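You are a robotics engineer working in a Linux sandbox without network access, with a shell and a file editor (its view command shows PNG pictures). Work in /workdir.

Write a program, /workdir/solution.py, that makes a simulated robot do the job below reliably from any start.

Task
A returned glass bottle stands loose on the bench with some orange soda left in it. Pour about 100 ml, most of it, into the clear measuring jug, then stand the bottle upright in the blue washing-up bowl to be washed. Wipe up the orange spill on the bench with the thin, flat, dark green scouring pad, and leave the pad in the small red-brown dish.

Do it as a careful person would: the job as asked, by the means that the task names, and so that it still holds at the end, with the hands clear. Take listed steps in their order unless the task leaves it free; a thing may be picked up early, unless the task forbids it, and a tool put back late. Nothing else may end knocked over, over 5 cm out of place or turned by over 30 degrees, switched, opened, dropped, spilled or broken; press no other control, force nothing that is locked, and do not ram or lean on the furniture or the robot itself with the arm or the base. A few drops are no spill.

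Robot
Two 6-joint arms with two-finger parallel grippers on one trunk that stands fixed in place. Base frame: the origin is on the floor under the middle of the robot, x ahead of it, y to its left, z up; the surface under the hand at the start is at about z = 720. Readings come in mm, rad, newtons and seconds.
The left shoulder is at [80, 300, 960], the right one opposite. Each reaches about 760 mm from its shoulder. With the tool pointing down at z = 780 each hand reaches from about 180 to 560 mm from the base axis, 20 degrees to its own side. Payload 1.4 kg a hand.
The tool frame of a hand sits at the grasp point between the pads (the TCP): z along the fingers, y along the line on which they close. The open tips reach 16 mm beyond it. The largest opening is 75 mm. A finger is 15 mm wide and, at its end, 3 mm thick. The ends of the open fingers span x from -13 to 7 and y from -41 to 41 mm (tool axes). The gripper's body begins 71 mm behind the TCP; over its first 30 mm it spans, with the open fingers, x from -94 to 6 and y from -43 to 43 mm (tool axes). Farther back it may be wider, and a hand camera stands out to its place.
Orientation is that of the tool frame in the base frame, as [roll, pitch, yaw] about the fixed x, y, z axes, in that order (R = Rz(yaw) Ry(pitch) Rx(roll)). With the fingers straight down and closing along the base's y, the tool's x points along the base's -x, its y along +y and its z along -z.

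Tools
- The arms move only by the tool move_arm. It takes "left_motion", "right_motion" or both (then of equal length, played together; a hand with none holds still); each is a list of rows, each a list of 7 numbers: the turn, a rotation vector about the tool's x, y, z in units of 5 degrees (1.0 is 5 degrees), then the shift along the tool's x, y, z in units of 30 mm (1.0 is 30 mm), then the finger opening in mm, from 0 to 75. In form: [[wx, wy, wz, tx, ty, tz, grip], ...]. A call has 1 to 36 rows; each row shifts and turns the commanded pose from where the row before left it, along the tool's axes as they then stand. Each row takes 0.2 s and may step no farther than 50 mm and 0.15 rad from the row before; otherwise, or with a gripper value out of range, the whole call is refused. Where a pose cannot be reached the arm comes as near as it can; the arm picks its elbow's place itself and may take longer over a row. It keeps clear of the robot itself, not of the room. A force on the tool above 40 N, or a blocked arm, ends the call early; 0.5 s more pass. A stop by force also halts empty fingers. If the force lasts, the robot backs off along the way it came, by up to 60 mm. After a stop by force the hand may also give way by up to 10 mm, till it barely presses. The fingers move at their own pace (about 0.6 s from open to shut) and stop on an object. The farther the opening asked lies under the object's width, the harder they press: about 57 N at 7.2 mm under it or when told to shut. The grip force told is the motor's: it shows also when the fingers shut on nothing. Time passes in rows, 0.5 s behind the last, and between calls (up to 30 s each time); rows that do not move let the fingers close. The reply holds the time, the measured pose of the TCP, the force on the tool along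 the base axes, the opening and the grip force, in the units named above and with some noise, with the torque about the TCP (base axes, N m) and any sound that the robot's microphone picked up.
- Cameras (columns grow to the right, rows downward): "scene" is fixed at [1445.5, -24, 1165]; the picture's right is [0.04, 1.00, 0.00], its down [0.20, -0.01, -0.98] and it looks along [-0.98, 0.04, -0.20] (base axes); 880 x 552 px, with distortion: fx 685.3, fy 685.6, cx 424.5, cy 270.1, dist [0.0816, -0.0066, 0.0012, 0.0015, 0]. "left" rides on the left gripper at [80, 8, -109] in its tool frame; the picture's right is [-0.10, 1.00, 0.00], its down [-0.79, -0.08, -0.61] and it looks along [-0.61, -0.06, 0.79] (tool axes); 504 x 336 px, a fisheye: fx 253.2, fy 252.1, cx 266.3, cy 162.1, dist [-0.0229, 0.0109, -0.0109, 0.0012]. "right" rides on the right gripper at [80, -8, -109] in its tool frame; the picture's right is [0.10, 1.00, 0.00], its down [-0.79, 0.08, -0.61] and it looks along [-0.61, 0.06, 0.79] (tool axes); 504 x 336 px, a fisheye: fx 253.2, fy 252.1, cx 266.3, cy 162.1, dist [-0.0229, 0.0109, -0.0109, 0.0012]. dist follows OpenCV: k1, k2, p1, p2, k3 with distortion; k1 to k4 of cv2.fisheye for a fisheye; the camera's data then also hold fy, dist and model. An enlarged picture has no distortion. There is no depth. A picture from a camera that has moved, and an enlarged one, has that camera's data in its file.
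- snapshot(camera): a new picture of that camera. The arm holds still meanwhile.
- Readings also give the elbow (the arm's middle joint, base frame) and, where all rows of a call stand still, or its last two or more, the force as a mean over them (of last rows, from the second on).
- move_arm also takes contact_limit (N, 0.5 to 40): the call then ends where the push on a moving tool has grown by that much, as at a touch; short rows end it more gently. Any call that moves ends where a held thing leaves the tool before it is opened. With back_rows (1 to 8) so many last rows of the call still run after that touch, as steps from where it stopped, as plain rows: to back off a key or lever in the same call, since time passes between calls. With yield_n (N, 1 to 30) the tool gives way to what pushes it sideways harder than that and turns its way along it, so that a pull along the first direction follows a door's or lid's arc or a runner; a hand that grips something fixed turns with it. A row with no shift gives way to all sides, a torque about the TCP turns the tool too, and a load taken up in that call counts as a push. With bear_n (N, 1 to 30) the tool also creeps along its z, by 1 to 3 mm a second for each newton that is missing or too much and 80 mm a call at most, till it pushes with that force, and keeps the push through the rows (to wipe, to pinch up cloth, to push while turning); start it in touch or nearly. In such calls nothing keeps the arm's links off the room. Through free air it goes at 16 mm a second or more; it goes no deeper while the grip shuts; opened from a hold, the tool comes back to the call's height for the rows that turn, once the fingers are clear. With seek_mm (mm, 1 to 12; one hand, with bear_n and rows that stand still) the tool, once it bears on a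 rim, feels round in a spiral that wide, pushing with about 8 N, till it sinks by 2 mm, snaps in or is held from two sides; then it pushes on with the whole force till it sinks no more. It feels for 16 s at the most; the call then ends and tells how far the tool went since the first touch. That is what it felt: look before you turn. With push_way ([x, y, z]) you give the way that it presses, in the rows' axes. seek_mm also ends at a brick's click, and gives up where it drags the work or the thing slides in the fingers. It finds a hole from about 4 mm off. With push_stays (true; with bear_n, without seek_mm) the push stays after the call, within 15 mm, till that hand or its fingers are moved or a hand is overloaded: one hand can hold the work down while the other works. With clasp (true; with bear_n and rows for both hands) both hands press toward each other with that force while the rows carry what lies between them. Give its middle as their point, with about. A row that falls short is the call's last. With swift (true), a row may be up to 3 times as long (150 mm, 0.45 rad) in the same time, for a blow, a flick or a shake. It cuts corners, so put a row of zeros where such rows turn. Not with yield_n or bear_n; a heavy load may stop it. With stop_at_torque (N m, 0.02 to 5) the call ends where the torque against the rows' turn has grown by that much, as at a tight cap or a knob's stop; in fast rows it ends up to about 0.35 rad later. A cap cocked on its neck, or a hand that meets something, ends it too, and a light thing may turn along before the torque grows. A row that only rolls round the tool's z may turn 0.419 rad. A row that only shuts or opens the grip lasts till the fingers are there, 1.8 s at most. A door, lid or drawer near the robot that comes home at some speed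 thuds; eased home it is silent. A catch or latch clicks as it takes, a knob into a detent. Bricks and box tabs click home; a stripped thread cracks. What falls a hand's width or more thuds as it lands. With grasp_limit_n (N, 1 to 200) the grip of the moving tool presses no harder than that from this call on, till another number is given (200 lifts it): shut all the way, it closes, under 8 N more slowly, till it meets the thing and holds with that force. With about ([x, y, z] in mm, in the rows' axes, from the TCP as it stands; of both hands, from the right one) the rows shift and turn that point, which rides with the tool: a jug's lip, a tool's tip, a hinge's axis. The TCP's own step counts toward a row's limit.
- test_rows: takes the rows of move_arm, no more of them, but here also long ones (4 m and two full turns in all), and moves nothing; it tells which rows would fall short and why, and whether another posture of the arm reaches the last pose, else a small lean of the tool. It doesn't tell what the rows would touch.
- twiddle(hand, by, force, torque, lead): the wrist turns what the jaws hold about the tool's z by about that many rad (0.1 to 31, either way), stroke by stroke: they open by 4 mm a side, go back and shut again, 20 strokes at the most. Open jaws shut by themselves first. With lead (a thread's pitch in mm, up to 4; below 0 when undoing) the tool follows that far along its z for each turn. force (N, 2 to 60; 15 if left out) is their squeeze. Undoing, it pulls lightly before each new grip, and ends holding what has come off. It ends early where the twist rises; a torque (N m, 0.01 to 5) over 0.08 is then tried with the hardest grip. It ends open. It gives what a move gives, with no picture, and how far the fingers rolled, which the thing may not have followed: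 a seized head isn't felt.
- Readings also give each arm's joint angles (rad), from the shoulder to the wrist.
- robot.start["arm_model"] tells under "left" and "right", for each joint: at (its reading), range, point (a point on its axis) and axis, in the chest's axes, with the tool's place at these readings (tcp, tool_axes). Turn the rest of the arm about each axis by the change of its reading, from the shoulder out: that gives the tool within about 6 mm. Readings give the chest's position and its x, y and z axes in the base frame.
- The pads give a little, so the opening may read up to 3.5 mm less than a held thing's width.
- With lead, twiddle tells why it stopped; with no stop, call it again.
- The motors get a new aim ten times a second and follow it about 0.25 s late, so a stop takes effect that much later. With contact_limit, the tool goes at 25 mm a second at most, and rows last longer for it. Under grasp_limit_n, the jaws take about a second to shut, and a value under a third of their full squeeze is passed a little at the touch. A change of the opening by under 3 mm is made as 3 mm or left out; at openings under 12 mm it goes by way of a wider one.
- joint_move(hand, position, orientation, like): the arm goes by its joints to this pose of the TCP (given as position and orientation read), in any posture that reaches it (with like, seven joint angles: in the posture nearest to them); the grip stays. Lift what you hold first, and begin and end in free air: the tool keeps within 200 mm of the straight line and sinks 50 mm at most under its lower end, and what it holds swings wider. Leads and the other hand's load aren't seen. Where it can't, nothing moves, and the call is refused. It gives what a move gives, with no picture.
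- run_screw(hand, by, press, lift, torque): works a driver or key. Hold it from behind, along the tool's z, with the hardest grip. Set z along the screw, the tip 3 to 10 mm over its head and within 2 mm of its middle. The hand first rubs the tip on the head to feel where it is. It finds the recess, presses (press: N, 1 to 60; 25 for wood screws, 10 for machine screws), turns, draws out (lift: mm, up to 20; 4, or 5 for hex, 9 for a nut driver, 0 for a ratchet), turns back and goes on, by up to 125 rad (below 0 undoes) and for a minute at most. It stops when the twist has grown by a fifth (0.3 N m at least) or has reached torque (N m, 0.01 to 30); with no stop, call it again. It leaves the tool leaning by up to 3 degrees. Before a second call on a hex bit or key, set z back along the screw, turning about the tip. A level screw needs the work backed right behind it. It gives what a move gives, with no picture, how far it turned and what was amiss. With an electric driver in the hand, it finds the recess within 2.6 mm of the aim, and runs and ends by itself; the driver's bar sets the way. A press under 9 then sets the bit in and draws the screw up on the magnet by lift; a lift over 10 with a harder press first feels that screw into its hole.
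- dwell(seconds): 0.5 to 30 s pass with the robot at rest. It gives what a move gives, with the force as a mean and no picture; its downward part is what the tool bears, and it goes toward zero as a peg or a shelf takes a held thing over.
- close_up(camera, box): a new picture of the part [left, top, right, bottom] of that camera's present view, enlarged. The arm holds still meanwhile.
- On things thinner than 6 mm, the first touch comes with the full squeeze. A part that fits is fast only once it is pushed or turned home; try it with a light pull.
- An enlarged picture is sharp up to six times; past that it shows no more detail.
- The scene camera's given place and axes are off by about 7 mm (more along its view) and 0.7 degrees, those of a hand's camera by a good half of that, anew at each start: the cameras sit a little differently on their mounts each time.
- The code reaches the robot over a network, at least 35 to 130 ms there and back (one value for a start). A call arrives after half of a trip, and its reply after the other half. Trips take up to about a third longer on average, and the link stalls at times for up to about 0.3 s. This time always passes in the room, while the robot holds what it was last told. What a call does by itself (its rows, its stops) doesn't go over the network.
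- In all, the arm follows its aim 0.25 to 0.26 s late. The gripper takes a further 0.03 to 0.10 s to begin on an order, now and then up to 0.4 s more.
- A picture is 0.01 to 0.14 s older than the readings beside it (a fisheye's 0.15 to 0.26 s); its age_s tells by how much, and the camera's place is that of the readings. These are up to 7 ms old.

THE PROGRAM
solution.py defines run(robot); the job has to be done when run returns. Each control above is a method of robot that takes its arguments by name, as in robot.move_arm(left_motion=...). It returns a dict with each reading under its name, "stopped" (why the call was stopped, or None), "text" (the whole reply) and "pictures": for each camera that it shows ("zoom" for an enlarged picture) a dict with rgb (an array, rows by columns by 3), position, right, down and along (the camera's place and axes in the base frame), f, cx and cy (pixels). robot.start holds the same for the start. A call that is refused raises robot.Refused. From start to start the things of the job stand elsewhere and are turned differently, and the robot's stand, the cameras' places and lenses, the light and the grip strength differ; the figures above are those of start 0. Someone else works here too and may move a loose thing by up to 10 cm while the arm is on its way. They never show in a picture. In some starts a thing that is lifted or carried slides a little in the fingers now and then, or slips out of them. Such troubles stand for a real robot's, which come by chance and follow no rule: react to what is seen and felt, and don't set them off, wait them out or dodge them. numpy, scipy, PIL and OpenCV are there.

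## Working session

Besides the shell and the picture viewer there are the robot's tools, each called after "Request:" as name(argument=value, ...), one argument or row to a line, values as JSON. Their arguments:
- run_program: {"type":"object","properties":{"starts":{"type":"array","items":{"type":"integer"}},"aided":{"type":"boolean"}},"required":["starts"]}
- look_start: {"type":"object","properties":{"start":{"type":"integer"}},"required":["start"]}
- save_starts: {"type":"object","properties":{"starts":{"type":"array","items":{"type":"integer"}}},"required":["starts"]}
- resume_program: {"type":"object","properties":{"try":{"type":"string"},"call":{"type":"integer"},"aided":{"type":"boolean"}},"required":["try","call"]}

Start 0 reads:
time: 0.0
left_position: [397.6, 303.0, 885.7]
left_orientation: [3.135, 0.003, 3.142]
left_ft_force: [1.0, -0.6, 0.1]
left_moment: [0.03, -0.02, 0.01]
left_grip_width: 74.9
left_finger_force: 0.0
left_joint angles: [-0.005, 0.464, 0.0, 1.627, 1.045, 1.578, -0.005]
left_elbow: [198.0, 300.9, 1196.0]
right_position: [398.9, -301.0, 884.2]
right_orientation: [3.138, 0.007, -3.14]
right_ft_force: [-0.4, -0.4, -0.1]
right_moment: [-0.01, 0.02, 0.0]
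right_grip_width: 74.9
right_finger_force: 0.0
right_joint angles: [-0.003, 0.468, 0.0, 1.627, 1.04, 1.567, -0.005]
right_elbow: [199.1, -300.9, 1196.0]
chest position: [0.0, 0.0, 959.9]
chest axes: [[1.0, 0.0, 0.0], [0.0, 1.0, 0.0], [0.0, 0.0, 1.0]]
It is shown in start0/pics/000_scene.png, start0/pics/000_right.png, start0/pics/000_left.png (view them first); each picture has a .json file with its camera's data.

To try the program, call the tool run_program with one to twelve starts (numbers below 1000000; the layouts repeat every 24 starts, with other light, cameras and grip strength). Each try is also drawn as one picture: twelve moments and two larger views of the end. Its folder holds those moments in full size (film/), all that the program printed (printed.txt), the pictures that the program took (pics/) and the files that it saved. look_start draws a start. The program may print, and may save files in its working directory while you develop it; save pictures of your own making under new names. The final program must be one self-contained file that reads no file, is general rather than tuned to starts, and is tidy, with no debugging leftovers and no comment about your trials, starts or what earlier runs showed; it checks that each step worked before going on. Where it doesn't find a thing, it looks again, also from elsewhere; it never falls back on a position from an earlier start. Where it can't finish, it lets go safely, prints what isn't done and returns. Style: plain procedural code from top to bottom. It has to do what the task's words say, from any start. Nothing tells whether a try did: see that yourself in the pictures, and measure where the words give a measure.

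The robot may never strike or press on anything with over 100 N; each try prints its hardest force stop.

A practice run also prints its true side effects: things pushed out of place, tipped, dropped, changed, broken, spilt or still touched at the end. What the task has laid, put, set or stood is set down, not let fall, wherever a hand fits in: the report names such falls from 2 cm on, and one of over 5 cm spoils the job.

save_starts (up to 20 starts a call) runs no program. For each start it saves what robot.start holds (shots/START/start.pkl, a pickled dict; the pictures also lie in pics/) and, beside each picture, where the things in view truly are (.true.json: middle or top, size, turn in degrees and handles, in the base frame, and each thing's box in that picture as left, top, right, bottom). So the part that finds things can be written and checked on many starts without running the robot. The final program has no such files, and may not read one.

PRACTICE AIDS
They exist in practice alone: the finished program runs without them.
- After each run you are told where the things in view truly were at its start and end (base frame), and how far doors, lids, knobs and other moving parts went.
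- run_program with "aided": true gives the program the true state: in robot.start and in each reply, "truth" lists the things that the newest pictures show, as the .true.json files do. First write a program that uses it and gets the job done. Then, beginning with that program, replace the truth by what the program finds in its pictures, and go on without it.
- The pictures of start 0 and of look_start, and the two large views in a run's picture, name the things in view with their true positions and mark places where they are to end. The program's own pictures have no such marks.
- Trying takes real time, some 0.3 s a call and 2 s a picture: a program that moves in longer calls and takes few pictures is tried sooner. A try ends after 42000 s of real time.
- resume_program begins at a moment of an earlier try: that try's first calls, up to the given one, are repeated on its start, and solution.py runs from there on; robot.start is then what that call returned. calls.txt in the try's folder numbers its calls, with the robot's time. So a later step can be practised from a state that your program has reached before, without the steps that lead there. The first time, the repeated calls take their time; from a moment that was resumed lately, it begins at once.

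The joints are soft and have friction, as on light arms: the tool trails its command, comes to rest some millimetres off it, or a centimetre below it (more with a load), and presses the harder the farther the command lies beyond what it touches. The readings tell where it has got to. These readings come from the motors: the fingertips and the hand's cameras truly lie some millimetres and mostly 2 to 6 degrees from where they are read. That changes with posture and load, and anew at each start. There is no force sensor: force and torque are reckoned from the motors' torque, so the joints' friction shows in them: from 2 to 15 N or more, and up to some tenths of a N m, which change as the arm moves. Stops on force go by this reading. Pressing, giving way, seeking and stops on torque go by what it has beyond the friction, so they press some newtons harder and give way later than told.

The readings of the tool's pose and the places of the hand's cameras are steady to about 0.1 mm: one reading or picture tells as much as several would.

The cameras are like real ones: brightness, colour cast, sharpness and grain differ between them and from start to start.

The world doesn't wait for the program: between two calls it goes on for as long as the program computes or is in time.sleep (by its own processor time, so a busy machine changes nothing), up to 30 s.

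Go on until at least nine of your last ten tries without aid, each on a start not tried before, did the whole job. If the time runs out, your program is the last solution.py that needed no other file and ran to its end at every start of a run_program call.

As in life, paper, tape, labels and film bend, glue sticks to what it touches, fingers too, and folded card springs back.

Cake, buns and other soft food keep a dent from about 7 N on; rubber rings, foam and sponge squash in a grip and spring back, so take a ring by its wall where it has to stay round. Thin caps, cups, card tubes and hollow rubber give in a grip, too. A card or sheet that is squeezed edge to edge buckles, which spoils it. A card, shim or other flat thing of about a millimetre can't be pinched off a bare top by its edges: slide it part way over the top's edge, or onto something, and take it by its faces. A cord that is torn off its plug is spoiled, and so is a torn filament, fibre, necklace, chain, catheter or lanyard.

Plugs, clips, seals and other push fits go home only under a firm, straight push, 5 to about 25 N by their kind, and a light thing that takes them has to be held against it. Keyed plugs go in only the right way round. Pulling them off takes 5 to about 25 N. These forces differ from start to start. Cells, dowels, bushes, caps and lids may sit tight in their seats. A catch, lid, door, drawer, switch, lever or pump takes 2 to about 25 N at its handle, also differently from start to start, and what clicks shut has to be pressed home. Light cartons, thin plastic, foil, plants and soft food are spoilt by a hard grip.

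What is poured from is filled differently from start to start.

```bash
cd /workdir; ls -laR . | head -50; cat start0/pics/*.json; nproc; free -g; python3 -c "import cv2, numpy, scipy; print(cv2.__version__, numpy.__version__, scipy.__version__)"
```

```text
.:
total 16
drwxr-xr-x  4 agent agent 4096 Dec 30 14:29 .
drwxr-xr-x 22 root  root  4096 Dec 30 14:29 ..
drwxr-xr-x  2 agent agent 4096 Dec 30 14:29 pics
drwxr-xr-x  3 agent agent 4096 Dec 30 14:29 start0

./pics:
total 8
drwxr-xr-x 2 agent agent 4096 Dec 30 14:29 .
drwxr-xr-x 4 agent agent 4096 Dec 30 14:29 ..

./start0:
total 12
drwxr-xr-x 3 agent agent 4096 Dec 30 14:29 .
drwxr-xr-x 4 agent agent 4096 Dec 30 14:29 ..
drwxr-xr-x 2 agent agent 4096 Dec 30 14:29 pics

./start0/pics:
total 1152
drwxr-xr-x 2 agent agent   4096 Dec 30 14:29 .
drwxr-xr-x 3 agent agent   4096 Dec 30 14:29 ..
-rw-r--r-- 1 agent agent    272 Jan  1  1970 000_left.json
-rw-r--r-- 1 agent agent 239496 Jan  1  1970 000_left.png
-rw-r--r-- 1 agent agent    272 Jan  1  1970 000_right.json
-rw-r--r-- 1 agent agent 276721 Jan  1  1970 000_right.png
-rw-r--r-- 1 agent agent    273 Jan  1  1970 000_scene.json
-rw-r--r-- 1 agent agent 637330 Jan  1  1970 000_scene.png
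{"position": [316.7, 310.6, 995.6], "right": [0.098, 0.9951, 0.0064], "down": [0.7854, -0.0813, 0.6137], "along": [0.6112, -0.0551, -0.7896], "f": 253.2, "cx": 266.3, "cy": 162.1, "fy": 252.1, "dist": [-0.0229, 0.0109, -0.0109, 0.0012], "model": "fisheye", "age_s": 0.241}{"position": [318.0, -309.9, 993.7], "right": [-0.0994, 0.9951, 0.0022], "down": [0.7831, 0.0768, 0.6172], "along": [0.614, 0.0631, -0.7868], "f": 253.2, "cx": 266.3, "cy": 162.1, "fy": 252.1, "dist": [-0.0229, 0.0109, -0.0109, 0.0012], "model": "fisheye", "age_s": 0.231}{"position": [1445.5, -24.0, 1165.0], "right": [0.0403, 0.9992, 0.0], "down": [0.2045, -0.0082, -0.9788], "along": [-0.978, 0.0394, -0.2047], "f": 685.3, "cx": 424.5, "cy": 270.1, "fy": 685.6, "dist": [0.0816, -0.0066, 0.0012, 0.0015, 0], "model": "radial", "age_s": 0.031}2
               total        used        free      shared  buff/cache   available
Mem:               3           0           3           0           0           3
Swap:              0           0           0
4.12.0 2.3.5 1.16.1
```

View /workdir/start0/pics/000_scene.png

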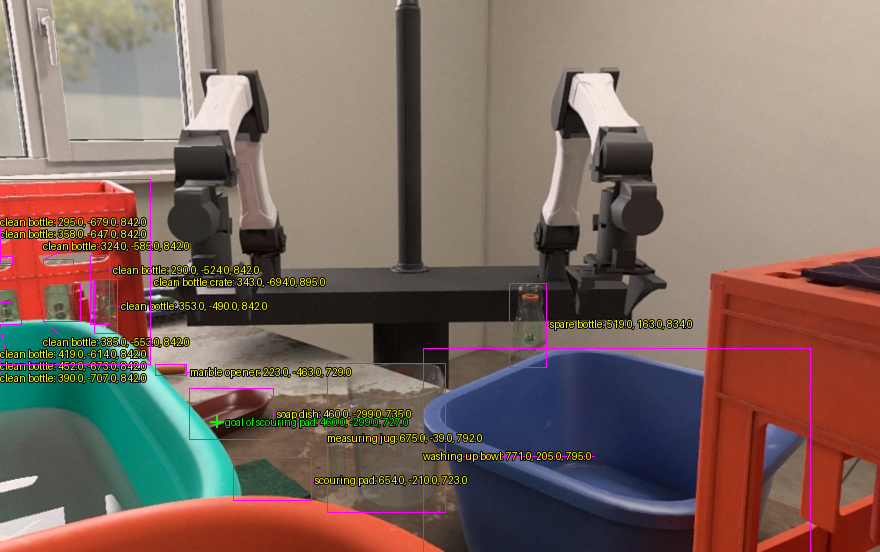

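View /workdir/start0/pics/000_right.png

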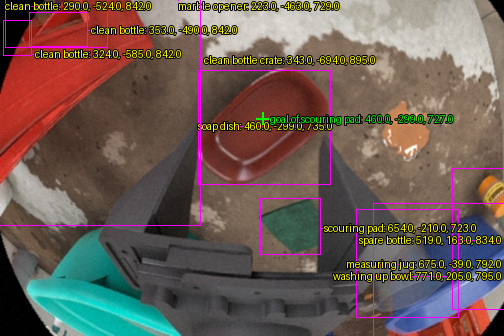

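View /workdir/start0/pics/000_left.png

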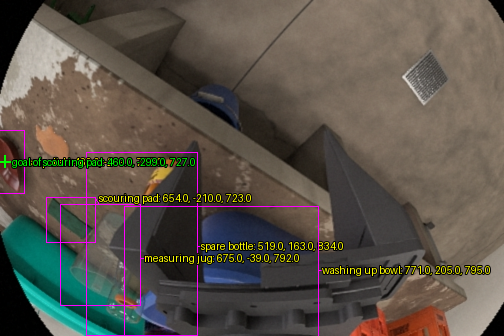

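Request:
save_starts(
  starts=[0,1,2,3,4,5,6,7,8,9,10,11,12,13,14,15,16,17,18,19],
)

```text
shots/0: start.pkl, pics/000_scene.true.json, pics/000_right.true.json, pics/000_left.true.json
shots/1: start.pkl, pics/000_scene.true.json, pics/000_right.true.json, pics/000_left.true.json
shots/2: start.pkl, pics/000_scene.true.json, pics/000_right.true.json, pics/000_left.true.json
shots/3: start.pkl, pics/000_scene.true.json, pics/000_right.true.json, pics/000_left.true.json
shots/4: start.pkl, pics/000_scene.true.json, pics/000_right.true.json, pics/000_left.true.json
shots/5: start.pkl, pics/000_scene.true.json, pics/000_right.true.json, pics/000_left.true.json
shots/6: start.pkl, pics/000_scene.true.json, pics/000_right.true.json, pics/000_left.true.json
shots/7: start.pkl, pics/000_scene.true.json, pics/000_right.true.json, pics/000_left.true.json
shots/8: start.pkl, pics/000_scene.true.json, pics/000_right.true.json, pics/000_left.true.json
shots/9: start.pkl, pics/000_scene.true.json, pics/000_right.true.json, pics/000_left.true.json
shots/10: start.pkl, pics/000_scene.true.json, pics/000_right.true.json, pics/000_left.true.json
shots/11: start.pkl, pics/000_scene.true.json, pics/000_right.true.json, pics/000_left.true.json
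shots/12: start.pkl, pics/000_scene.true.json, pics/000_right.true.json, pics/000_left.true.json
shots/13: start.pkl, pics/000_scene.true.json, pics/000_right.true.json, pics/000_left.true.json
shots/14: start.pkl, pics/000_scene.true.json, pics/000_right.true.json, pics/000_left.true.json
shots/15: start.pkl, pics/000_scene.true.json, pics/000_right.true.json, pics/000_left.true.json
shots/16: start.pkl, pics/000_scene.true.json, pics/000_right.true.json, pics/000_left.true.json
shots/17: start.pkl, pics/000_scene.true.json, pics/000_right.true.json, pics/000_left.true.json
shots/18: start.pkl, pics/000_scene.true.json, pics/000_right.true.json, pics/000_left.true.json
shots/19: start.pkl, pics/000_scene.true.json, pics/000_right.true.json, pics/000_left.true.json
```

Request:
save_starts(
  starts=[20,21,22,23,24,25,26,27,28,29,30,31,32,33,34,35,36,37,38,39],
)

```text
shots/20: start.pkl, pics/000_scene.true.json, pics/000_right.true.json, pics/000_left.true.json
shots/21: start.pkl, pics/000_scene.true.json, pics/000_right.true.json, pics/000_left.true.json
shots/22: start.pkl, pics/000_scene.true.json, pics/000_right.true.json, pics/000_left.true.json
shots/23: start.pkl, pics/000_scene.true.json, pics/000_right.true.json, pics/000_left.true.json
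shots/24: start.pkl, pics/000_scene.true.json, pics/000_right.true.json, pics/000_left.true.json
shots/25: start.pkl, pics/000_scene.true.json, pics/000_right.true.json, pics/000_left.true.json
shots/26: start.pkl, pics/000_scene.true.json, pics/000_right.true.json, pics/000_left.true.json
shots/27: start.pkl, pics/000_scene.true.json, pics/000_right.true.json, pics/000_left.true.json
shots/28: start.pkl, pics/000_scene.true.json, pics/000_right.true.json, pics/000_left.true.json
shots/29: start.pkl, pics/000_scene.true.json, pics/000_right.true.json, pics/000_left.true.json
shots/30: start.pkl, pics/000_scene.true.json, pics/000_right.true.json, pics/000_left.true.json
shots/31: start.pkl, pics/000_scene.true.json, pics/000_right.true.json, pics/000_left.true.json
shots/32: start.pkl, pics/000_scene.true.json, pics/000_right.true.json, pics/000_left.true.json
shots/33: start.pkl, pics/000_scene.true.json, pics/000_right.true.json, pics/000_left.true.json
shots/34: start.pkl, pics/000_scene.true.json, pics/000_right.true.json, pics/000_left.true.json
shots/35: start.pkl, pics/000_scene.true.json, pics/000_right.true.json, pics/000_left.true.json
shots/36: start.pkl, pics/000_scene.true.json, pics/000_right.true.json, pics/000_left.true.json
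shots/37: start.pkl, pics/000_scene.true.json, pics/000_right.true.json, pics/000_left.true.json
shots/38: start.pkl, pics/000_scene.true.json, pics/000_right.true.json, pics/000_left.true.json
shots/39: start.pkl, pics/000_scene.true.json, pics/000_right.true.json, pics/000_left.true.json
```

```bash
cd /workdir; ls shots/0 shots/0/pics; cat shots/0/pics/*.true.json; python3 -c "
import pickle
s=pickle.load(open('shots/0/start.pkl','rb'))
for k,v in s.items():
    if k=='pictures':
        for c,p in v.items(): print(c,{a:(b if a!='rgb' else b.shape) for a,b in p.items()})
    else: print(k,':',v)
"
```

```text
shots/0:
pics
start.pkl

shots/0/pics:
000_left.json
000_left.png
000_left.true.json
000_right.json
000_right.png
000_right.true.json
000_scene.json
000_scene.png
000_scene.true.json
{"time_s": 0.0, "things": [{"name": "spare bottle", "centre": [519.0, 163.0, 834.0], "size": [59.0, 56.0, 228.0], "yaw": -36.0, "tilt": 0, "foot_top_z": [720.0, 948.0], "box": [86, 152, 197, 335]}, {"name": "measuring jug", "centre": [675.0, -39.0, 792.0], "size": [173.0, 120.0, 145.0], "yaw": -45.0, "tilt": 0, "foot_top_z": [720.0, 865.0], "handles": [[732.0, -95.0, 800.0]], "box": [60, 204, 140, 305]}, {"name": "washing up bowl", "centre": [771.0, 205.0, 795.0], "size": [360.0, 320.0, 150.0], "yaw": -45.0, "tilt": 0, "foot_top_z": [720.0, 870.0], "box": [124, 206, 318, 337]}, {"name": "scouring pad", "centre": [654.0, -210.0, 723.0], "corners": [[727.0, -208.0, 723.0], [679.0, -134.0, 723.0], [579.0, -209.0, 723.0], [627.0, -283.0, 725.0]], "top_z": 725.0, "own_corners": [[679.0, -134.0, 723.0], [579.0, -209.0, 723.0], [627.0, -283.0, 725.0], [727.0, -208.0, 723.0]], "lies_open": 1.0, "box": [46, 197, 95, 242]}, {"name": "soap dish", "centre": [460.0, -299.0, 735.0], "size": [168.0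, 96.0, 30.0], "yaw": 141.0, "tilt": 0, "foot_top_z": [720.0, 750.0], "box": [-7, 130, 24, 193]}, {"name": "clean bottle", "centre": [353.0, -490.0, 842.0], "size": [59.0, 56.0, 228.0], "yaw": 83.0, "tilt": 0, "foot_top_z": [728.0, 956.0]}, {"name": "clean bottle", "centre": [290.0, -524.0, 842.0], "size": [59.0, 56.0, 228.0], "yaw": -36.0, "tilt": 0, "foot_top_z": [728.0, 956.0]}, {"name": "clean bottle", "centre": [385.0, -553.0, 842.0], "size": [59.0, 56.0, 228.0], "yaw": 111.0, "tilt": 0, "foot_top_z": [728.0, 956.0]}, {"name": "marble opener", "centre": [223.0, -463.0, 729.0], "size": [19.0, 19.0, 78.0], "yaw": -176.0, "tilt": 90, "foot_top_z": [716.0, 741.0]}, {"name": "clean bottle", "centre": [324.0, -585.0, 842.0], "size": [59.0, 56.0, 228.0], "yaw": -13.0, "tilt": 0, "foot_top_z": [728.0, 956.0]}, {"name": "clean bottle", "centre": [419.0, -614.0, 842.0], "size": [59.0, 56.0, 228.0], "yaw": 124.0, "tilt": 0, "foot_top_z": [728.0, 956.0]}, {"name": "clean bottle", "centre": [358.0, -647.0, 842.0], "size": [59.0, 56.0, 228.0], "yaw": -57.0, "tilt": 0, "foot_top_z": [728.0, 956.0]}, {"name": "clean bottle", "centre": [452.0, -673.0, 842.0], "size": [59.0, 56.0, 228.0], "yaw": 122.0, "tilt": 0, "foot_top_z": [728.0, 956.0]}, {"name": "clean bottle", "centre": [295.0, -679.0, 842.0], "size": [59.0, 56.0, 228.0], "yaw": -65.0, "tilt": 0, "foot_top_z": [728.0, 956.0]}, {"name": "clean bottle crate", "centre": [343.0, -694.0, 895.0], "size": [433.0, 296.0, 350.0], "yaw": -61.0, "tilt": 0, "foot_top_z": [720.0, 1070.0], "handles": [[192.0, -534.0, 1049.0], [396.0, -907.0, 1049.0]]}, {"name": "clean bottle", "centre": [390.0, -707.0, 842.0], "size": [59.0, 56.0, 228.0], "yaw": -14.0, "tilt": 0, "foot_top_z": [728.0, 956.0]}]}{"time_s": 0.0, "things": [{"name": "spare bottle",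 "centre": [519.0, 163.0, 834.0], "size": [59.0, 56.0, 228.0], "yaw": -36.0, "tilt": 0, "foot_top_z": [720.0, 948.0], "box": [452, 168, 544, 309]}, {"name": "measuring jug", "centre": [675.0, -39.0, 792.0], "size": [173.0, 120.0, 145.0], "yaw": -45.0, "tilt": 0, "foot_top_z": [720.0, 865.0], "handles": [[732.0, -95.0, 800.0]], "box": [356, 209, 458, 317]}, {"name": "washing up bowl", "centre": [771.0, 205.0, 795.0], "size": [360.0, 320.0, 150.0], "yaw": -45.0, "tilt": 0, "foot_top_z": [720.0, 870.0], "box": [373, 203, 528, 343]}, {"name": "scouring pad", "centre": [654.0, -210.0, 723.0], "corners": [[727.0, -208.0, 723.0], [679.0, -134.0, 723.0], [579.0, -209.0, 723.0], [627.0, -283.0, 725.0]], "top_z": 725.0, "own_corners": [[679.0, -134.0, 723.0], [579.0, -209.0, 723.0], [627.0, -283.0, 725.0], [727.0, -208.0, 723.0]], "lies_open": 1.0, "box": [260, 198, 320, 254]}, {"name": "soap dish", "centre": [460.0, -299.0, 735.0], "size": [168.0, 96.0, 30.0], "yaw": 141.0, "tilt": 0, "foot_top_z": [720.0, 750.0], "box": [198, 70, 330, 184]}, {"name": "clean bottle", "centre": [353.0, -490.0, 842.0], "size": [59.0, 56.0, 228.0], "yaw": 83.0, "tilt": 0, "foot_top_z": [728.0, 956.0], "box": [29, 12, 87, 46]}, {"name": "clean bottle", "centre": [290.0, -524.0, 842.0], "size": [59.0, 56.0, 228.0], "yaw": -36.0, "tilt": 0, "foot_top_z": [728.0, 956.0], "box": [5, -67, 107, 47]}, {"name": "clean bottle", "centre": [385.0, -553.0, 842.0], "size": [59.0, 56.0, 228.0], "yaw": 111.0, "tilt": 0, "foot_top_z": [728.0, 956.0]}, {"name": "marble opener", "centre": [223.0, -463.0, 729.0], "size": [19.0, 19.0, 78.0], "yaw": -176.0, "tilt": 90, "foot_top_z": [716.0, 741.0], "box": [96, -86, 174, -46]}, {"name": "clean bottle", "centre": [324.0, -585.0, 842.0], "size": [59.0, 56.0, 228.0], "yaw":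 -13.0, "tilt": 0, "foot_top_z": [728.0, 956.0], "box": [3, 20, 31, 55]}, {"name": "clean bottle", "centre": [419.0, -614.0, 842.0], "size": [59.0, 56.0, 228.0], "yaw": 124.0, "tilt": 0, "foot_top_z": [728.0, 956.0]}, {"name": "clean bottle", "centre": [358.0, -647.0, 842.0], "size": [59.0, 56.0, 228.0], "yaw": -57.0, "tilt": 0, "foot_top_z": [728.0, 956.0]}, {"name": "clean bottle", "centre": [452.0, -673.0, 842.0], "size": [59.0, 56.0, 228.0], "yaw": 122.0, "tilt": 0, "foot_top_z": [728.0, 956.0]}, {"name": "clean bottle", "centre": [295.0, -679.0, 842.0], "size": [59.0, 56.0, 228.0], "yaw": -65.0, "tilt": 0, "foot_top_z": [728.0, 956.0]}, {"name": "clean bottle crate", "centre": [343.0, -694.0, 895.0], "size": [433.0, 296.0, 350.0], "yaw": -61.0, "tilt": 0, "foot_top_z": [720.0, 1070.0], "handles": [[192.0, -534.0, 1049.0], [396.0, -907.0, 1049.0]], "box": [-10, -109, 200, 225]}, {"name": "clean bottle", "centre": [390.0, -707.0, 842.0], "size": [59.0, 56.0, 228.0], "yaw": -14.0, "tilt": 0, "foot_top_z": [728.0, 956.0]}]}{"time_s": 0.0, "things": [{"name": "spare bottle", "centre": [519.0, 163.0, 834.0], "size": [59.0, 56.0, 228.0], "yaw": -36.0, "tilt": 0, "foot_top_z": [720.0, 948.0], "box": [509, 283, 546, 367]}, {"name": "measuring jug", "centre": [675.0, -39.0, 792.0], "size": [173.0, 120.0, 145.0], "yaw": -45.0, "tilt": 0, "foot_top_z": [720.0, 865.0], "handles": [[732.0, -95.0, 800.0]], "box": [327, 363, 445, 512]}, {"name": "washing up bowl", "centre": [771.0, 205.0, 795.0], "size": [360.0, 320.0, 150.0], "yaw": -45.0, "tilt": 0, "foot_top_z": [720.0, 870.0], "box": [423, 348, 810, 562]}, {"name": "scouring pad", "centre": [654.0, -210.0, 723.0], "corners": [[727.0, -208.0, 723.0], [679.0, -134.0, 723.0], [579.0, -209.0, 723.0], [627.0, -283.0, 725.0]], "top_z":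 725.0, "own_corners": [[679.0, -134.0, 723.0], [579.0, -209.0, 723.0], [627.0, -283.0, 725.0], [727.0, -208.0, 723.0]], "lies_open": 1.0, "box": [233, 457, 311, 500]}, {"name": "soap dish", "centre": [460.0, -299.0, 735.0], "size": [168.0, 96.0, 30.0], "yaw": 141.0, "tilt": 0, "foot_top_z": [720.0, 750.0], "box": [189, 388, 273, 439]}, {"name": "clean bottle", "centre": [353.0, -490.0, 842.0], "size": [59.0, 56.0, 228.0], "yaw": 83.0, "tilt": 0, "foot_top_z": [728.0, 956.0], "box": [94, 279, 117, 333]}, {"name": "clean bottle", "centre": [290.0, -524.0, 842.0], "size": [59.0, 56.0, 228.0], "yaw": -36.0, "tilt": 0, "foot_top_z": [728.0, 956.0], "box": [90, 255, 109, 324]}, {"name": "clean bottle", "centre": [385.0, -553.0, 842.0], "size": [59.0, 56.0, 228.0], "yaw": 111.0, "tilt": 0, "foot_top_z": [728.0, 956.0], "box": [43, 283, 80, 321]}, {"name": "marble opener", "centre": [223.0, -463.0, 729.0], "size": [19.0, 19.0, 78.0], "yaw": -176.0, "tilt": 90, "foot_top_z": [716.0, 741.0], "box": [155, 364, 186, 375]}, {"name": "clean bottle", "centre": [324.0, -585.0, 842.0], "size": [59.0, 56.0, 228.0], "yaw": -13.0, "tilt": 0, "foot_top_z": [728.0, 956.0], "box": [43, 259, 73, 293]}, {"name": "clean bottle", "centre": [419.0, -614.0, 842.0], "size": [59.0, 56.0, 228.0], "yaw": 124.0, "tilt": 0, "foot_top_z": [728.0, 956.0], "box": [-13, 289, 21, 324]}, {"name": "clean bottle", "centre": [358.0, -647.0, 842.0], "size": [59.0, 56.0, 228.0], "yaw": -57.0, "tilt": 0, "foot_top_z": [728.0, 956.0], "box": [-13, 263, 11, 302]}, {"name": "clean bottle", "centre": [452.0, -673.0, 842.0], "size": [59.0, 56.0, 228.0], "yaw": 122.0, "tilt": 0, "foot_top_z": [728.0, 956.0], "box": [-39, 300, -29, 327]}, {"name": "clean bottle", "centre": [295.0, -679.0, 842.0], "size": [59.0, 56.0, 228.0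], "yaw": -65.0, "tilt": 0, "foot_top_z": [728.0, 956.0], "box": [-11, 256, 12, 265]}, {"name": "clean bottle crate", "centre": [343.0, -694.0, 895.0], "size": [433.0, 296.0, 350.0], "yaw": -61.0, "tilt": 0, "foot_top_z": [720.0, 1070.0], "handles": [[192.0, -534.0, 1049.0], [396.0, -907.0, 1049.0]], "box": [-40, 179, 150, 364]}, {"name": "clean bottle", "centre": [390.0, -707.0, 842.0], "size": [59.0, 56.0, 228.0], "yaw": -14.0, "tilt": 0, "foot_top_z": [728.0, 956.0], "box": [-39, 294, -27, 326]}]}stopped : None
text : time: 0.0
left_position: [397.6, 303.0, 885.7]
left_orientation: [3.135, 0.003, 3.142]
left_ft_force: [1.0, -0.6, 0.1]
left_moment: [0.03, -0.02, 0.01]
left_grip_width: 74.9
left_finger_force: 0.0
left_joint angles: [-0.005, 0.464, 0.0, 1.627, 1.045, 1.578, -0.005]
left_elbow: [198.0, 300.9, 1196.0]
right_position: [398.9, -301.0, 884.2]
right_orientation: [3.138, 0.007, -3.14]
right_ft_force: [-0.4, -0.4, -0.1]
right_moment: [-0.01, 0.02, 0.0]
right_grip_width: 74.9
right_finger_force: 0.0
right_joint angles: [-0.003, 0.468, 0.0, 1.627, 1.04, 1.567, -0.005]
right_elbow: [199.1, -300.9, 1196.0]
chest position: [0.0, 0.0, 959.9]
chest axes: [[1.0, 0.0, 0.0], [0.0, 1.0, 0.0], [0.0, 0.0, 1.0]]
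time : 0.0
left_position : [397.6, 303.0, 885.7]
left_orientation : [3.135, 0.003, 3.142]
left_ft_force : [1.0, -0.6, 0.1]
left_moment : [0.03, -0.02, 0.01]
left_grip_width : 74.9
left_finger_force : 0.0
left_joint angles : [-0.005, 0.464, 0.0, 1.627, 1.045, 1.578, -0.005]
left_elbow : [198.0, 300.9, 1196.0]
right_position : [398.9, -301.0, 884.2]
right_orientation : [3.138, 0.007, -3.14]
right_ft_force : [-0.4, -0.4, -0.1]
right_moment : [-0.01, 0.02, 0.0]
right_grip_width : 74.9
right_finger_force : 0.0
right_joint angles : [-0.003, 0.468, 0.0, 1.627, 1.04, 1.567, -0.005]
right_elbow : [199.1, -300.9, 1196.0]
chest position : [0.0, 0.0, 959.9]
chest axes : [[1.0, 0.0, 0.0], [0.0, 1.0, 0.0], [0.0, 0.0, 1.0]]
scene {'position': array([1445.5,  -24. , 1165. ]), 'right': array([0.0403, 0.9992, 0.    ]), 'down': array([ 0.2045, -0.0082, -0.9788]), 'along': array([-0.978 ,  0.0394, -0.2047]), 'f': 685.3, 'cx': 424.5, 'cy': 270.1, 'fy': 685.6, 'dist': array([ 0.0816, -0.0066,  0.0012,  0.0015,  0.    ]), 'model': 'radial', 'age_s': 0.031, 'rgb': (552, 880, 3)}
right {'position': array([ 318. , -309.9,  993.7]), 'right': array([-0.0994,  0.9951,  0.0022]), 'down': array([0.7831, 0.0768, 0.6172]), 'along': array([ 0.614 ,  0.0631, -0.7868]), 'f': 253.2, 'cx': 266.3, 'cy': 162.1, 'fy': 252.1, 'dist': array([-0.0229,  0.0109, -0.0109,  0.0012]), 'model': 'fisheye', 'age_s': 0.231, 'rgb': (336, 504, 3)}
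left {'position': array([316.7, 310.6, 995.6]), 'right': array([0.098 , 0.9951, 0.0064]), 'down': array([ 0.7854, -0.0813,  0.6137]), 'along': array([ 0.6112, -0.0551, -0.7896]), 'f': 253.2, 'cx': 266.3, 'cy': 162.1, 'fy': 252.1, 'dist': array([-0.0229,  0.0109, -0.0109,  0.0012]), 'model': 'fisheye', 'age_s': 0.241, 'rgb': (336, 504, 3)}
arm_model : {'left': {'at': [-0.00454, 0.46496, 0.0, 1.627, 1.04632, 1.5783, -0.00524], 'range': [[-2.58309, 3.01942], [-1.53589, 2.05949], [0.0, 0.0], [0.03491, 3.05433], [-1.53589, 1.53589], [0.03491, 3.10669], [-2.05949, 2.05949]], 'point': [[60.0, 300.0, -40.9], [80.0, 300.1, 0.0], [80.0, 300.1, 0.0], [198.4, 300.6, 236.0], [440.7, 301.7, 166.0], [480.5, 301.9, 92.1], [441.1, 302.0, 56.7]], 'axis': [[0.0, 0.0, -1.0], [-0.0045, 1.0, 0.0], [0.0, 0.0, 0.0], [-0.0045, 1.0, 0.0], [-0.0045, 1.0, 0.0], [1.0, 0.0045, 0.0033], [-0.0033, -0.0075, 1.0]], 'slides': [False, False, False, False, False, False, False], 'tcp': [397.5, 303.0, -74.4], 'tool_axes': [[-1.0, 0.0007, -0.0033], [0.0007, 1.0, 0.0075], [0.0033, 0.0075, -1.0]]}, 'right': {'at': [-0.00419, 0.4681, 0.0, 1.62665, 1.04022, 1.56696, -0.00593], 'range': [[-2.58309, 3.01942], [-1.53589, 2.05949], [0.0, 0.0], [0.03491, 3.05433], [-1.53589, 1.53589], [0.03491, 3.10669], [-2.05949, 2.05949]], 'point': [[60.0, -300.0, -40.9], [80.0, -300.1, 0.0], [80.0, -300.1, 0.0], [199.1, -300.5, 235.6], [441.3, -301.5, 165.0], [481.2, -301.7, 91.2], [442.0, -301.4, 55.7]], 'axis': [[0.0, 0.0, 1.0], [0.0041, 1.0, 0.0], [0.0, 0.0, 0.0], [0.0041, 1.0, 0.0], [0.0041, 1.0, 0.0], [-1.0, 0.0041, -0.0066], [0.0066, 0.0038, -1.0]], 'slides': [False, False, False, False, False, False, False], 'tcp': [398.9, -301.0, -75.6], 'tool_axes': [[-1.0, -0.0018, -0.0066], [-0.0018, 1.0, 0.0038], [0.0066, 0.0038, -1.0]]}}
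```

```bash
cd /workdir; mkdir -p dev; cat > dev/tab.py <<'E'
import json,pickle,glob,numpy as np
for i in range(40):
    T={}
    for c in ['scene','left','right']:
        for t in json.load(open(f'shots/{i}/pics/000_{c}.true.json'))['things']:
            T[t['name']]=t
    s=pickle.load(open(f'shots/{i}/start.pkl','rb'))
    out=f'{i:2d} '
    for n in ['spare bottle','measuring jug','washing up bowl','scouring pad','soap dish']:
        t=T.get(n)
        if t is None: out+=f'{n[:4]} none | '; continue
        y=t.get('yaw')
        if y is None:
            c=np.array(t['own_corners']); d=c[1]-c[0]; y=np.degrees(np.arctan2(d[1],d[0]))
        out+=f"{n[:4]} {t['centre'][0]:4.0f} {t['centre'][1]:5.0f} {t['centre'][2]:4.0f} {y:5.0f} | "
    print(out, np.round(s['pictures']['scene']['position']), s['left_position'], s['chest position'])
    if i<3: print(sorted(T))
E
python3 dev/tab.py
python3 - <<'E'
import cv2,numpy as np
for k in range(2):
    ims=[cv2.resize(cv2.imread(f'/workdir/shots/{i}/pics/000_scene.png'),(587,368),interpolation=cv2.INTER_AREA) for i in range(k*12,k*12+12)]
    cv2.imwrite(f'/workdir/dev/m_scene{k}.png',np.vstack([np.hstack(ims[j*3:j*3+3]) for j in range(4)]))
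    ims=[np.hstack([cv2.imread(f'/workdir/shots/{i}/pics/000_{c}.png') for c in ['right','left']]) for i in range(k*8,k*8+8)]
    cv2.imwrite(f'/workdir/dev/m_hand{k}.png',np.vstack([np.hstack(ims[j*2:j*2+2]) for j in range(4)]))
E
```

```text
 0 spar  519   163  834   -36 | meas  675   -39  792   -45 | wash  771   205  795   -45 | scou  654  -210  723  -143 | soap  460  -299  735   141 |  [1446.  -24. 1165.] [397.6, 303.0, 885.7] [0.0, 0.0, 959.9]
['clean bottle', 'clean bottle crate', 'marble opener', 'measuring jug', 'scouring pad', 'soap dish', 'spare bottle', 'washing up bowl']
 1 spar  474   231  834   -23 | meas  710    67  792   -45 | wash  806   311  795   -45 | scou  689  -104  723  -143 | soap  409  -170  735    61 |  [1403.  267. 1332.] [305.7, 298.8, 884.5] [-0.1, -0.0, 959.9]
['clean bottle', 'clean bottle crate', 'marble opener', 'measuring jug', 'scouring pad', 'soap dish', 'spare bottle', 'washing up bowl']
 2 spar  494   117  834  -132 | meas  676   -73  792    43 | wash  806   170  795   -45 | scou  689  -245  723  -143 | soap  408  -301  735   146 |  [1126.  654. 1312.] [397.3, 300.4, 884.8] [-0.0, -0.2, 959.9]
['clean bottle', 'clean bottle crate', 'marble opener', 'measuring jug', 'scouring pad', 'soap dish', 'spare bottle', 'washing up bowl']
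 3 spar  401    91  834    43 | meas  591   -40  792   148 | wash  771   205  795   -45 | scou  654  -210  723  -143 | soap  470  -327  735    93 |  [1764.  353. 1380.] [397.6, 297.8, 885.2] [0.1, 0.1, 960.0]
 4 spar  544   131  834    78 | meas  617   -28  792    41 | wash  771   205  795   -45 | scou  654  -210  723  -143 | soap  404  -296  735    38 |  [1440.   43. 1152.] [397.0, 299.4, 884.7] [-0.1, -0.1, 960.0]
 5 spar  438   140  834    35 | meas  615   -25  792   133 | wash  771   205  795   -45 | scou  654  -210  723  -143 | soap  337  -232  735    -7 |  [1350.  -98. 1324.] [397.6, 299.6, 885.2] [0.1, 0.0, 959.8]
 6 spar  542    50  834  -151 | meas  675   -39  792   -45 | wash  771   205  795   -45 | scou  654  -210  723  -143 | soap  432  -340  735    -2 |  [1462.  -24. 1275.] [397.5, 299.5, 884.9] [-0.0, 0.0, 960.2]
 7 spar  481   165  834    82 | meas  662     3  792   135 | wash  806   240  795   -45 | scou  689  -175  723  -143 | soap  460  -249  735  -168 |  [1446.  127. 1294.] [398.0, 297.1, 885.1] [-0.0, 0.0, 959.9]
 8 spar  474   156  834  -161 | meas  710    -3  792   -45 | wash  806   240  795   -45 | scou  689  -175  723  -143 | soap  471  -253  735   104 |  [1427.  196. 1335.] [397.6, 299.8, 885.3] [0.0, -0.1, 960.1]
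 9 spar  552   125  834  -159 | meas  627   -19  792  -136 | wash  771   205  795   -45 | scou  654  -210  723  -143 | soap  443  -346  735    -3 |  [1405.  228. 1372.] [397.8, 300.1, 884.3] [-0.0, -0.0, 960.1]
10 spar  513   159  834  -176 | meas  710    -3  792   -45 | wash  806   240  795   -45 | scou  689  -175  723  -143 | soap  542  -290  735  -119 |  [1803.  136. 1452.] [394.0, 297.4, 890.3] [-0.0, -0.0, 960.1]
11 spar  575   128  834   149 | meas  673    -8  792  -135 | wash  806   240  795   -45 | scou  689  -175  723  -143 | soap  509  -320  735    58 |  [1498.   69. 1269.] [397.2, 299.6, 884.9] [0.0, 0.1, 960.1]
12 spar  477   124  834    48 | meas  620   -31  792  -116 | wash  771   205  795   -45 | scou  654  -210  723  -143 | soap  358  -291  735   -53 |  [1405.  106. 1244.] [397.6, 301.5, 884.8] [0.1, -0.1, 960.0]
13 spar  503   153  834  -135 | meas  628   -23  792   134 | wash  771   205  795   -45 | scou  654  -210  723  -143 | soap  426  -297  735   134 |  [1390.  -83. 1266.] [398.2, 302.9, 885.2] [-0.1, -0.1, 960.0]
14 spar  572   119  834   150 | meas  665   -11  792  -129 | wash  806   240  795   -45 | scou  689  -175  723  -143 | soap  445  -231  735   158 |  [1443.  -15. 1239.] [397.8, 300.0, 886.0] [-0.0, -0.1, 959.9]
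15 spar  536    51  834    57 | meas  675   -39  792   -45 | wash  771   205  795   -45 | scou  654  -210  723  -143 | soap  318  -239  735   -63 |  [ 235. 1267. 1229.] [397.9, 302.5, 884.9] [-0.1, -0.0, 960.1]
16 spar  557   100  834    10 | meas  627   -40  792    46 | wash  771   205  795   -45 | scou  654  -210  723  -143 | soap  442  -310  735   129 |  [1425.  -32. 1250.] [394.3, 302.8, 887.1] [-0.1, 0.0, 959.9]
17 spar  462    29  834   106 | meas  675   -39  792   -45 | wash  771   205  795   -45 | scou  654  -210  723  -143 | soap  430  -362  735   -65 |  [1485.   -8. 1183.] [396.8, 300.7, 886.0] [0.2, -0.1, 960.3]
18 spar  518    73  834   -25 | meas  710    -3  792   -45 | wash  806   240  795   -45 | scou  689  -175  723  -143 | soap  395  -210  735   -55 |  [1761.   32. 1406.] [397.2, 298.5, 885.6] [0.1, -0.0, 960.1]
19 spar  538   190  834  -144 | meas  710    67  792   -45 | wash  806   311  795   -45 | scou  689  -104  723  -143 | soap  415  -177  735   145 |  [1470.  244. 1220.] [396.7, 302.7, 884.5] [-0.2, -0.2, 960.1]
20 spar  525   128  834   117 | meas  710   -74  792   -45 | wash  806   170  795   -45 | scou  689  -245  723  -143 | soap  408  -302  735   111 |  [1412.  -35. 1324.] [396.0, 298.1, 885.1] [-0.1, 0.0, 959.9]
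21 spar  424   119  834    91 | meas  710    -3  792   -45 | wash  806   240  795   -45 | scou  689  -175  723  -143 | soap  426  -258  735   109 |  [1425.  132. 1310.] [397.4, 297.5, 886.1] [-0.1, 0.1, 959.9]
22 spar  474    26  834   143 | meas  618   -31  792   139 | wash  771   205  795   -45 | scou  654  -210  723  -143 | soap  490  -269  735   135 |  [1414.   -2. 1272.] [398.2, 301.4, 885.5] [-0.1, 0.1, 960.0]
23 spar  563   -18  834   -52 | meas  710   -74  792   -45 | wash  806   170  795   -45 | scou  689  -245  723  -143 | soap  356  -267  735   138 |  [1393. -170. 1273.] [397.7, 300.6, 884.6] [-0.2, 0.1, 960.0]
24 spar  519   163  834   -36 | meas  675   -39  792   -45 | wash  771   205  795   -45 | scou  654  -210  723  -143 | soap  460  -299  735   141 |  [1407.  205. 1262.] [397.7, 300.3, 885.9] [0.1, -0.1, 960.0]
25 spar  474   231  834   -23 | meas  710    67  792   -45 | wash  806   311  795   -45 | scou  689  -104  723  -143 | soap  409  -170  735    61 |  [1781.  274. 1310.] [305.2, 302.1, 885.5] [-0.1, 0.0, 959.9]
26 spar  494   117  834  -132 | meas  676   -73  792    43 | wash  806   170  795   -45 | scou  689  -245  723  -143 | soap  408  -301  735   146 |  [1007.  728. 1352.] [397.5, 299.8, 885.0] [0.0, -0.1, 960.0]
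27 spar  401    91  834    43 | meas  591   -40  792   148 | wash  771   205  795   -45 | scou  654  -210  723  -143 | soap  470  -327  735    93 |  [1463.  -81. 1271.] [397.4, 299.5, 885.2] [-0.1, 0.0, 960.0]
28 spar  544   131  834    78 | meas  617   -28  792    41 | wash  771   205  795   -45 | scou  654  -210  723  -143 | soap  404  -296  735    38 |  [1432.   80. 1183.] [396.9, 303.1, 884.9] [-0.1, -0.0, 959.9]
29 spar  438   140  834    35 | meas  615   -25  792   133 | wash  771   205  795   -45 | scou  654  -210  723  -143 | soap  337  -232  735    -7 |  [1398.  -73. 1182.] [397.8, 302.9, 885.0] [-0.0, 0.1, 960.0]
30 spar  542    50  834  -151 | meas  675   -39  792   -45 | wash  771   205  795   -45 | scou  654  -210  723  -143 | soap  432  -340  735    -2 |  [ 137. 1692. 1246.] [397.7, 297.5, 884.4] [0.1, 0.3, 960.2]
31 spar  481   165  834    82 | meas  662     3  792   135 | wash  806   240  795   -45 | scou  689  -175  723  -143 | soap  460  -249  735  -168 |  [1184.  694. 1335.] [397.9, 297.0, 885.3] [-0.0, -0.1, 960.1]
32 spar  474   156  834  -161 | meas  710    -3  792   -45 | wash  806   240  795   -45 | scou  689  -175  723  -143 | soap  471  -253  735   104 |  [1792.  129. 1371.] [397.7, 297.4, 884.8] [-0.1, 0.0, 960.0]
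33 spar  552   125  834  -159 | meas  627   -19  792  -136 | wash  771   205  795   -45 | scou  654  -210  723  -143 | soap  443  -346  735    -3 |  [1437.  -72. 1347.] [398.2, 303.4, 885.3] [-0.1, -0.0, 960.0]
34 spar  513   159  834  -176 | meas  710    -3  792   -45 | wash  806   240  795   -45 | scou  689  -175  723  -143 | soap  542  -290  735  -119 |  [1474.   70. 1338.] [394.3, 299.1, 890.2] [0.0, -0.0, 959.9]
35 spar  575   128  834   149 | meas  673    -8  792  -135 | wash  806   240  795   -45 | scou  689  -175  723  -143 | soap  509  -320  735    58 |  [1474.  -16. 1333.] [397.5, 297.5, 884.9] [0.0, -0.1, 959.9]
36 spar  477   124  834    48 | meas  620   -31  792  -116 | wash  771   205  795   -45 | scou  654  -210  723  -143 | soap  358  -291  735   -53 |  [1367.  232. 1296.] [398.2, 303.2, 885.4] [-0.2, 0.0, 960.0]
37 spar  503   153  834  -135 | meas  628   -23  792   134 | wash  771   205  795   -45 | scou  654  -210  723  -143 | soap  426  -297  735   134 |  [ -72. -672. 1135.] [398.4, 302.3, 885.4] [0.1, 0.1, 959.9]
38 spar  572   119  834   150 | meas  665   -11  792  -129 | wash  806   240  795   -45 | scou  689  -175  723  -143 | soap  445  -231  735   158 |  [1405.  -18. 1344.] [397.6, 298.0, 885.3] [-0.2, -0.1, 960.0]
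39 spar  536    51  834    57 | meas  675   -39  792   -45 | wash  771   205  795   -45 | scou  654  -210  723  -143 | soap  318  -239  735   -63 |  [1437.   93. 1120.] [397.9, 300.0, 884.2] [-0.0, -0.2, 960.0]
```

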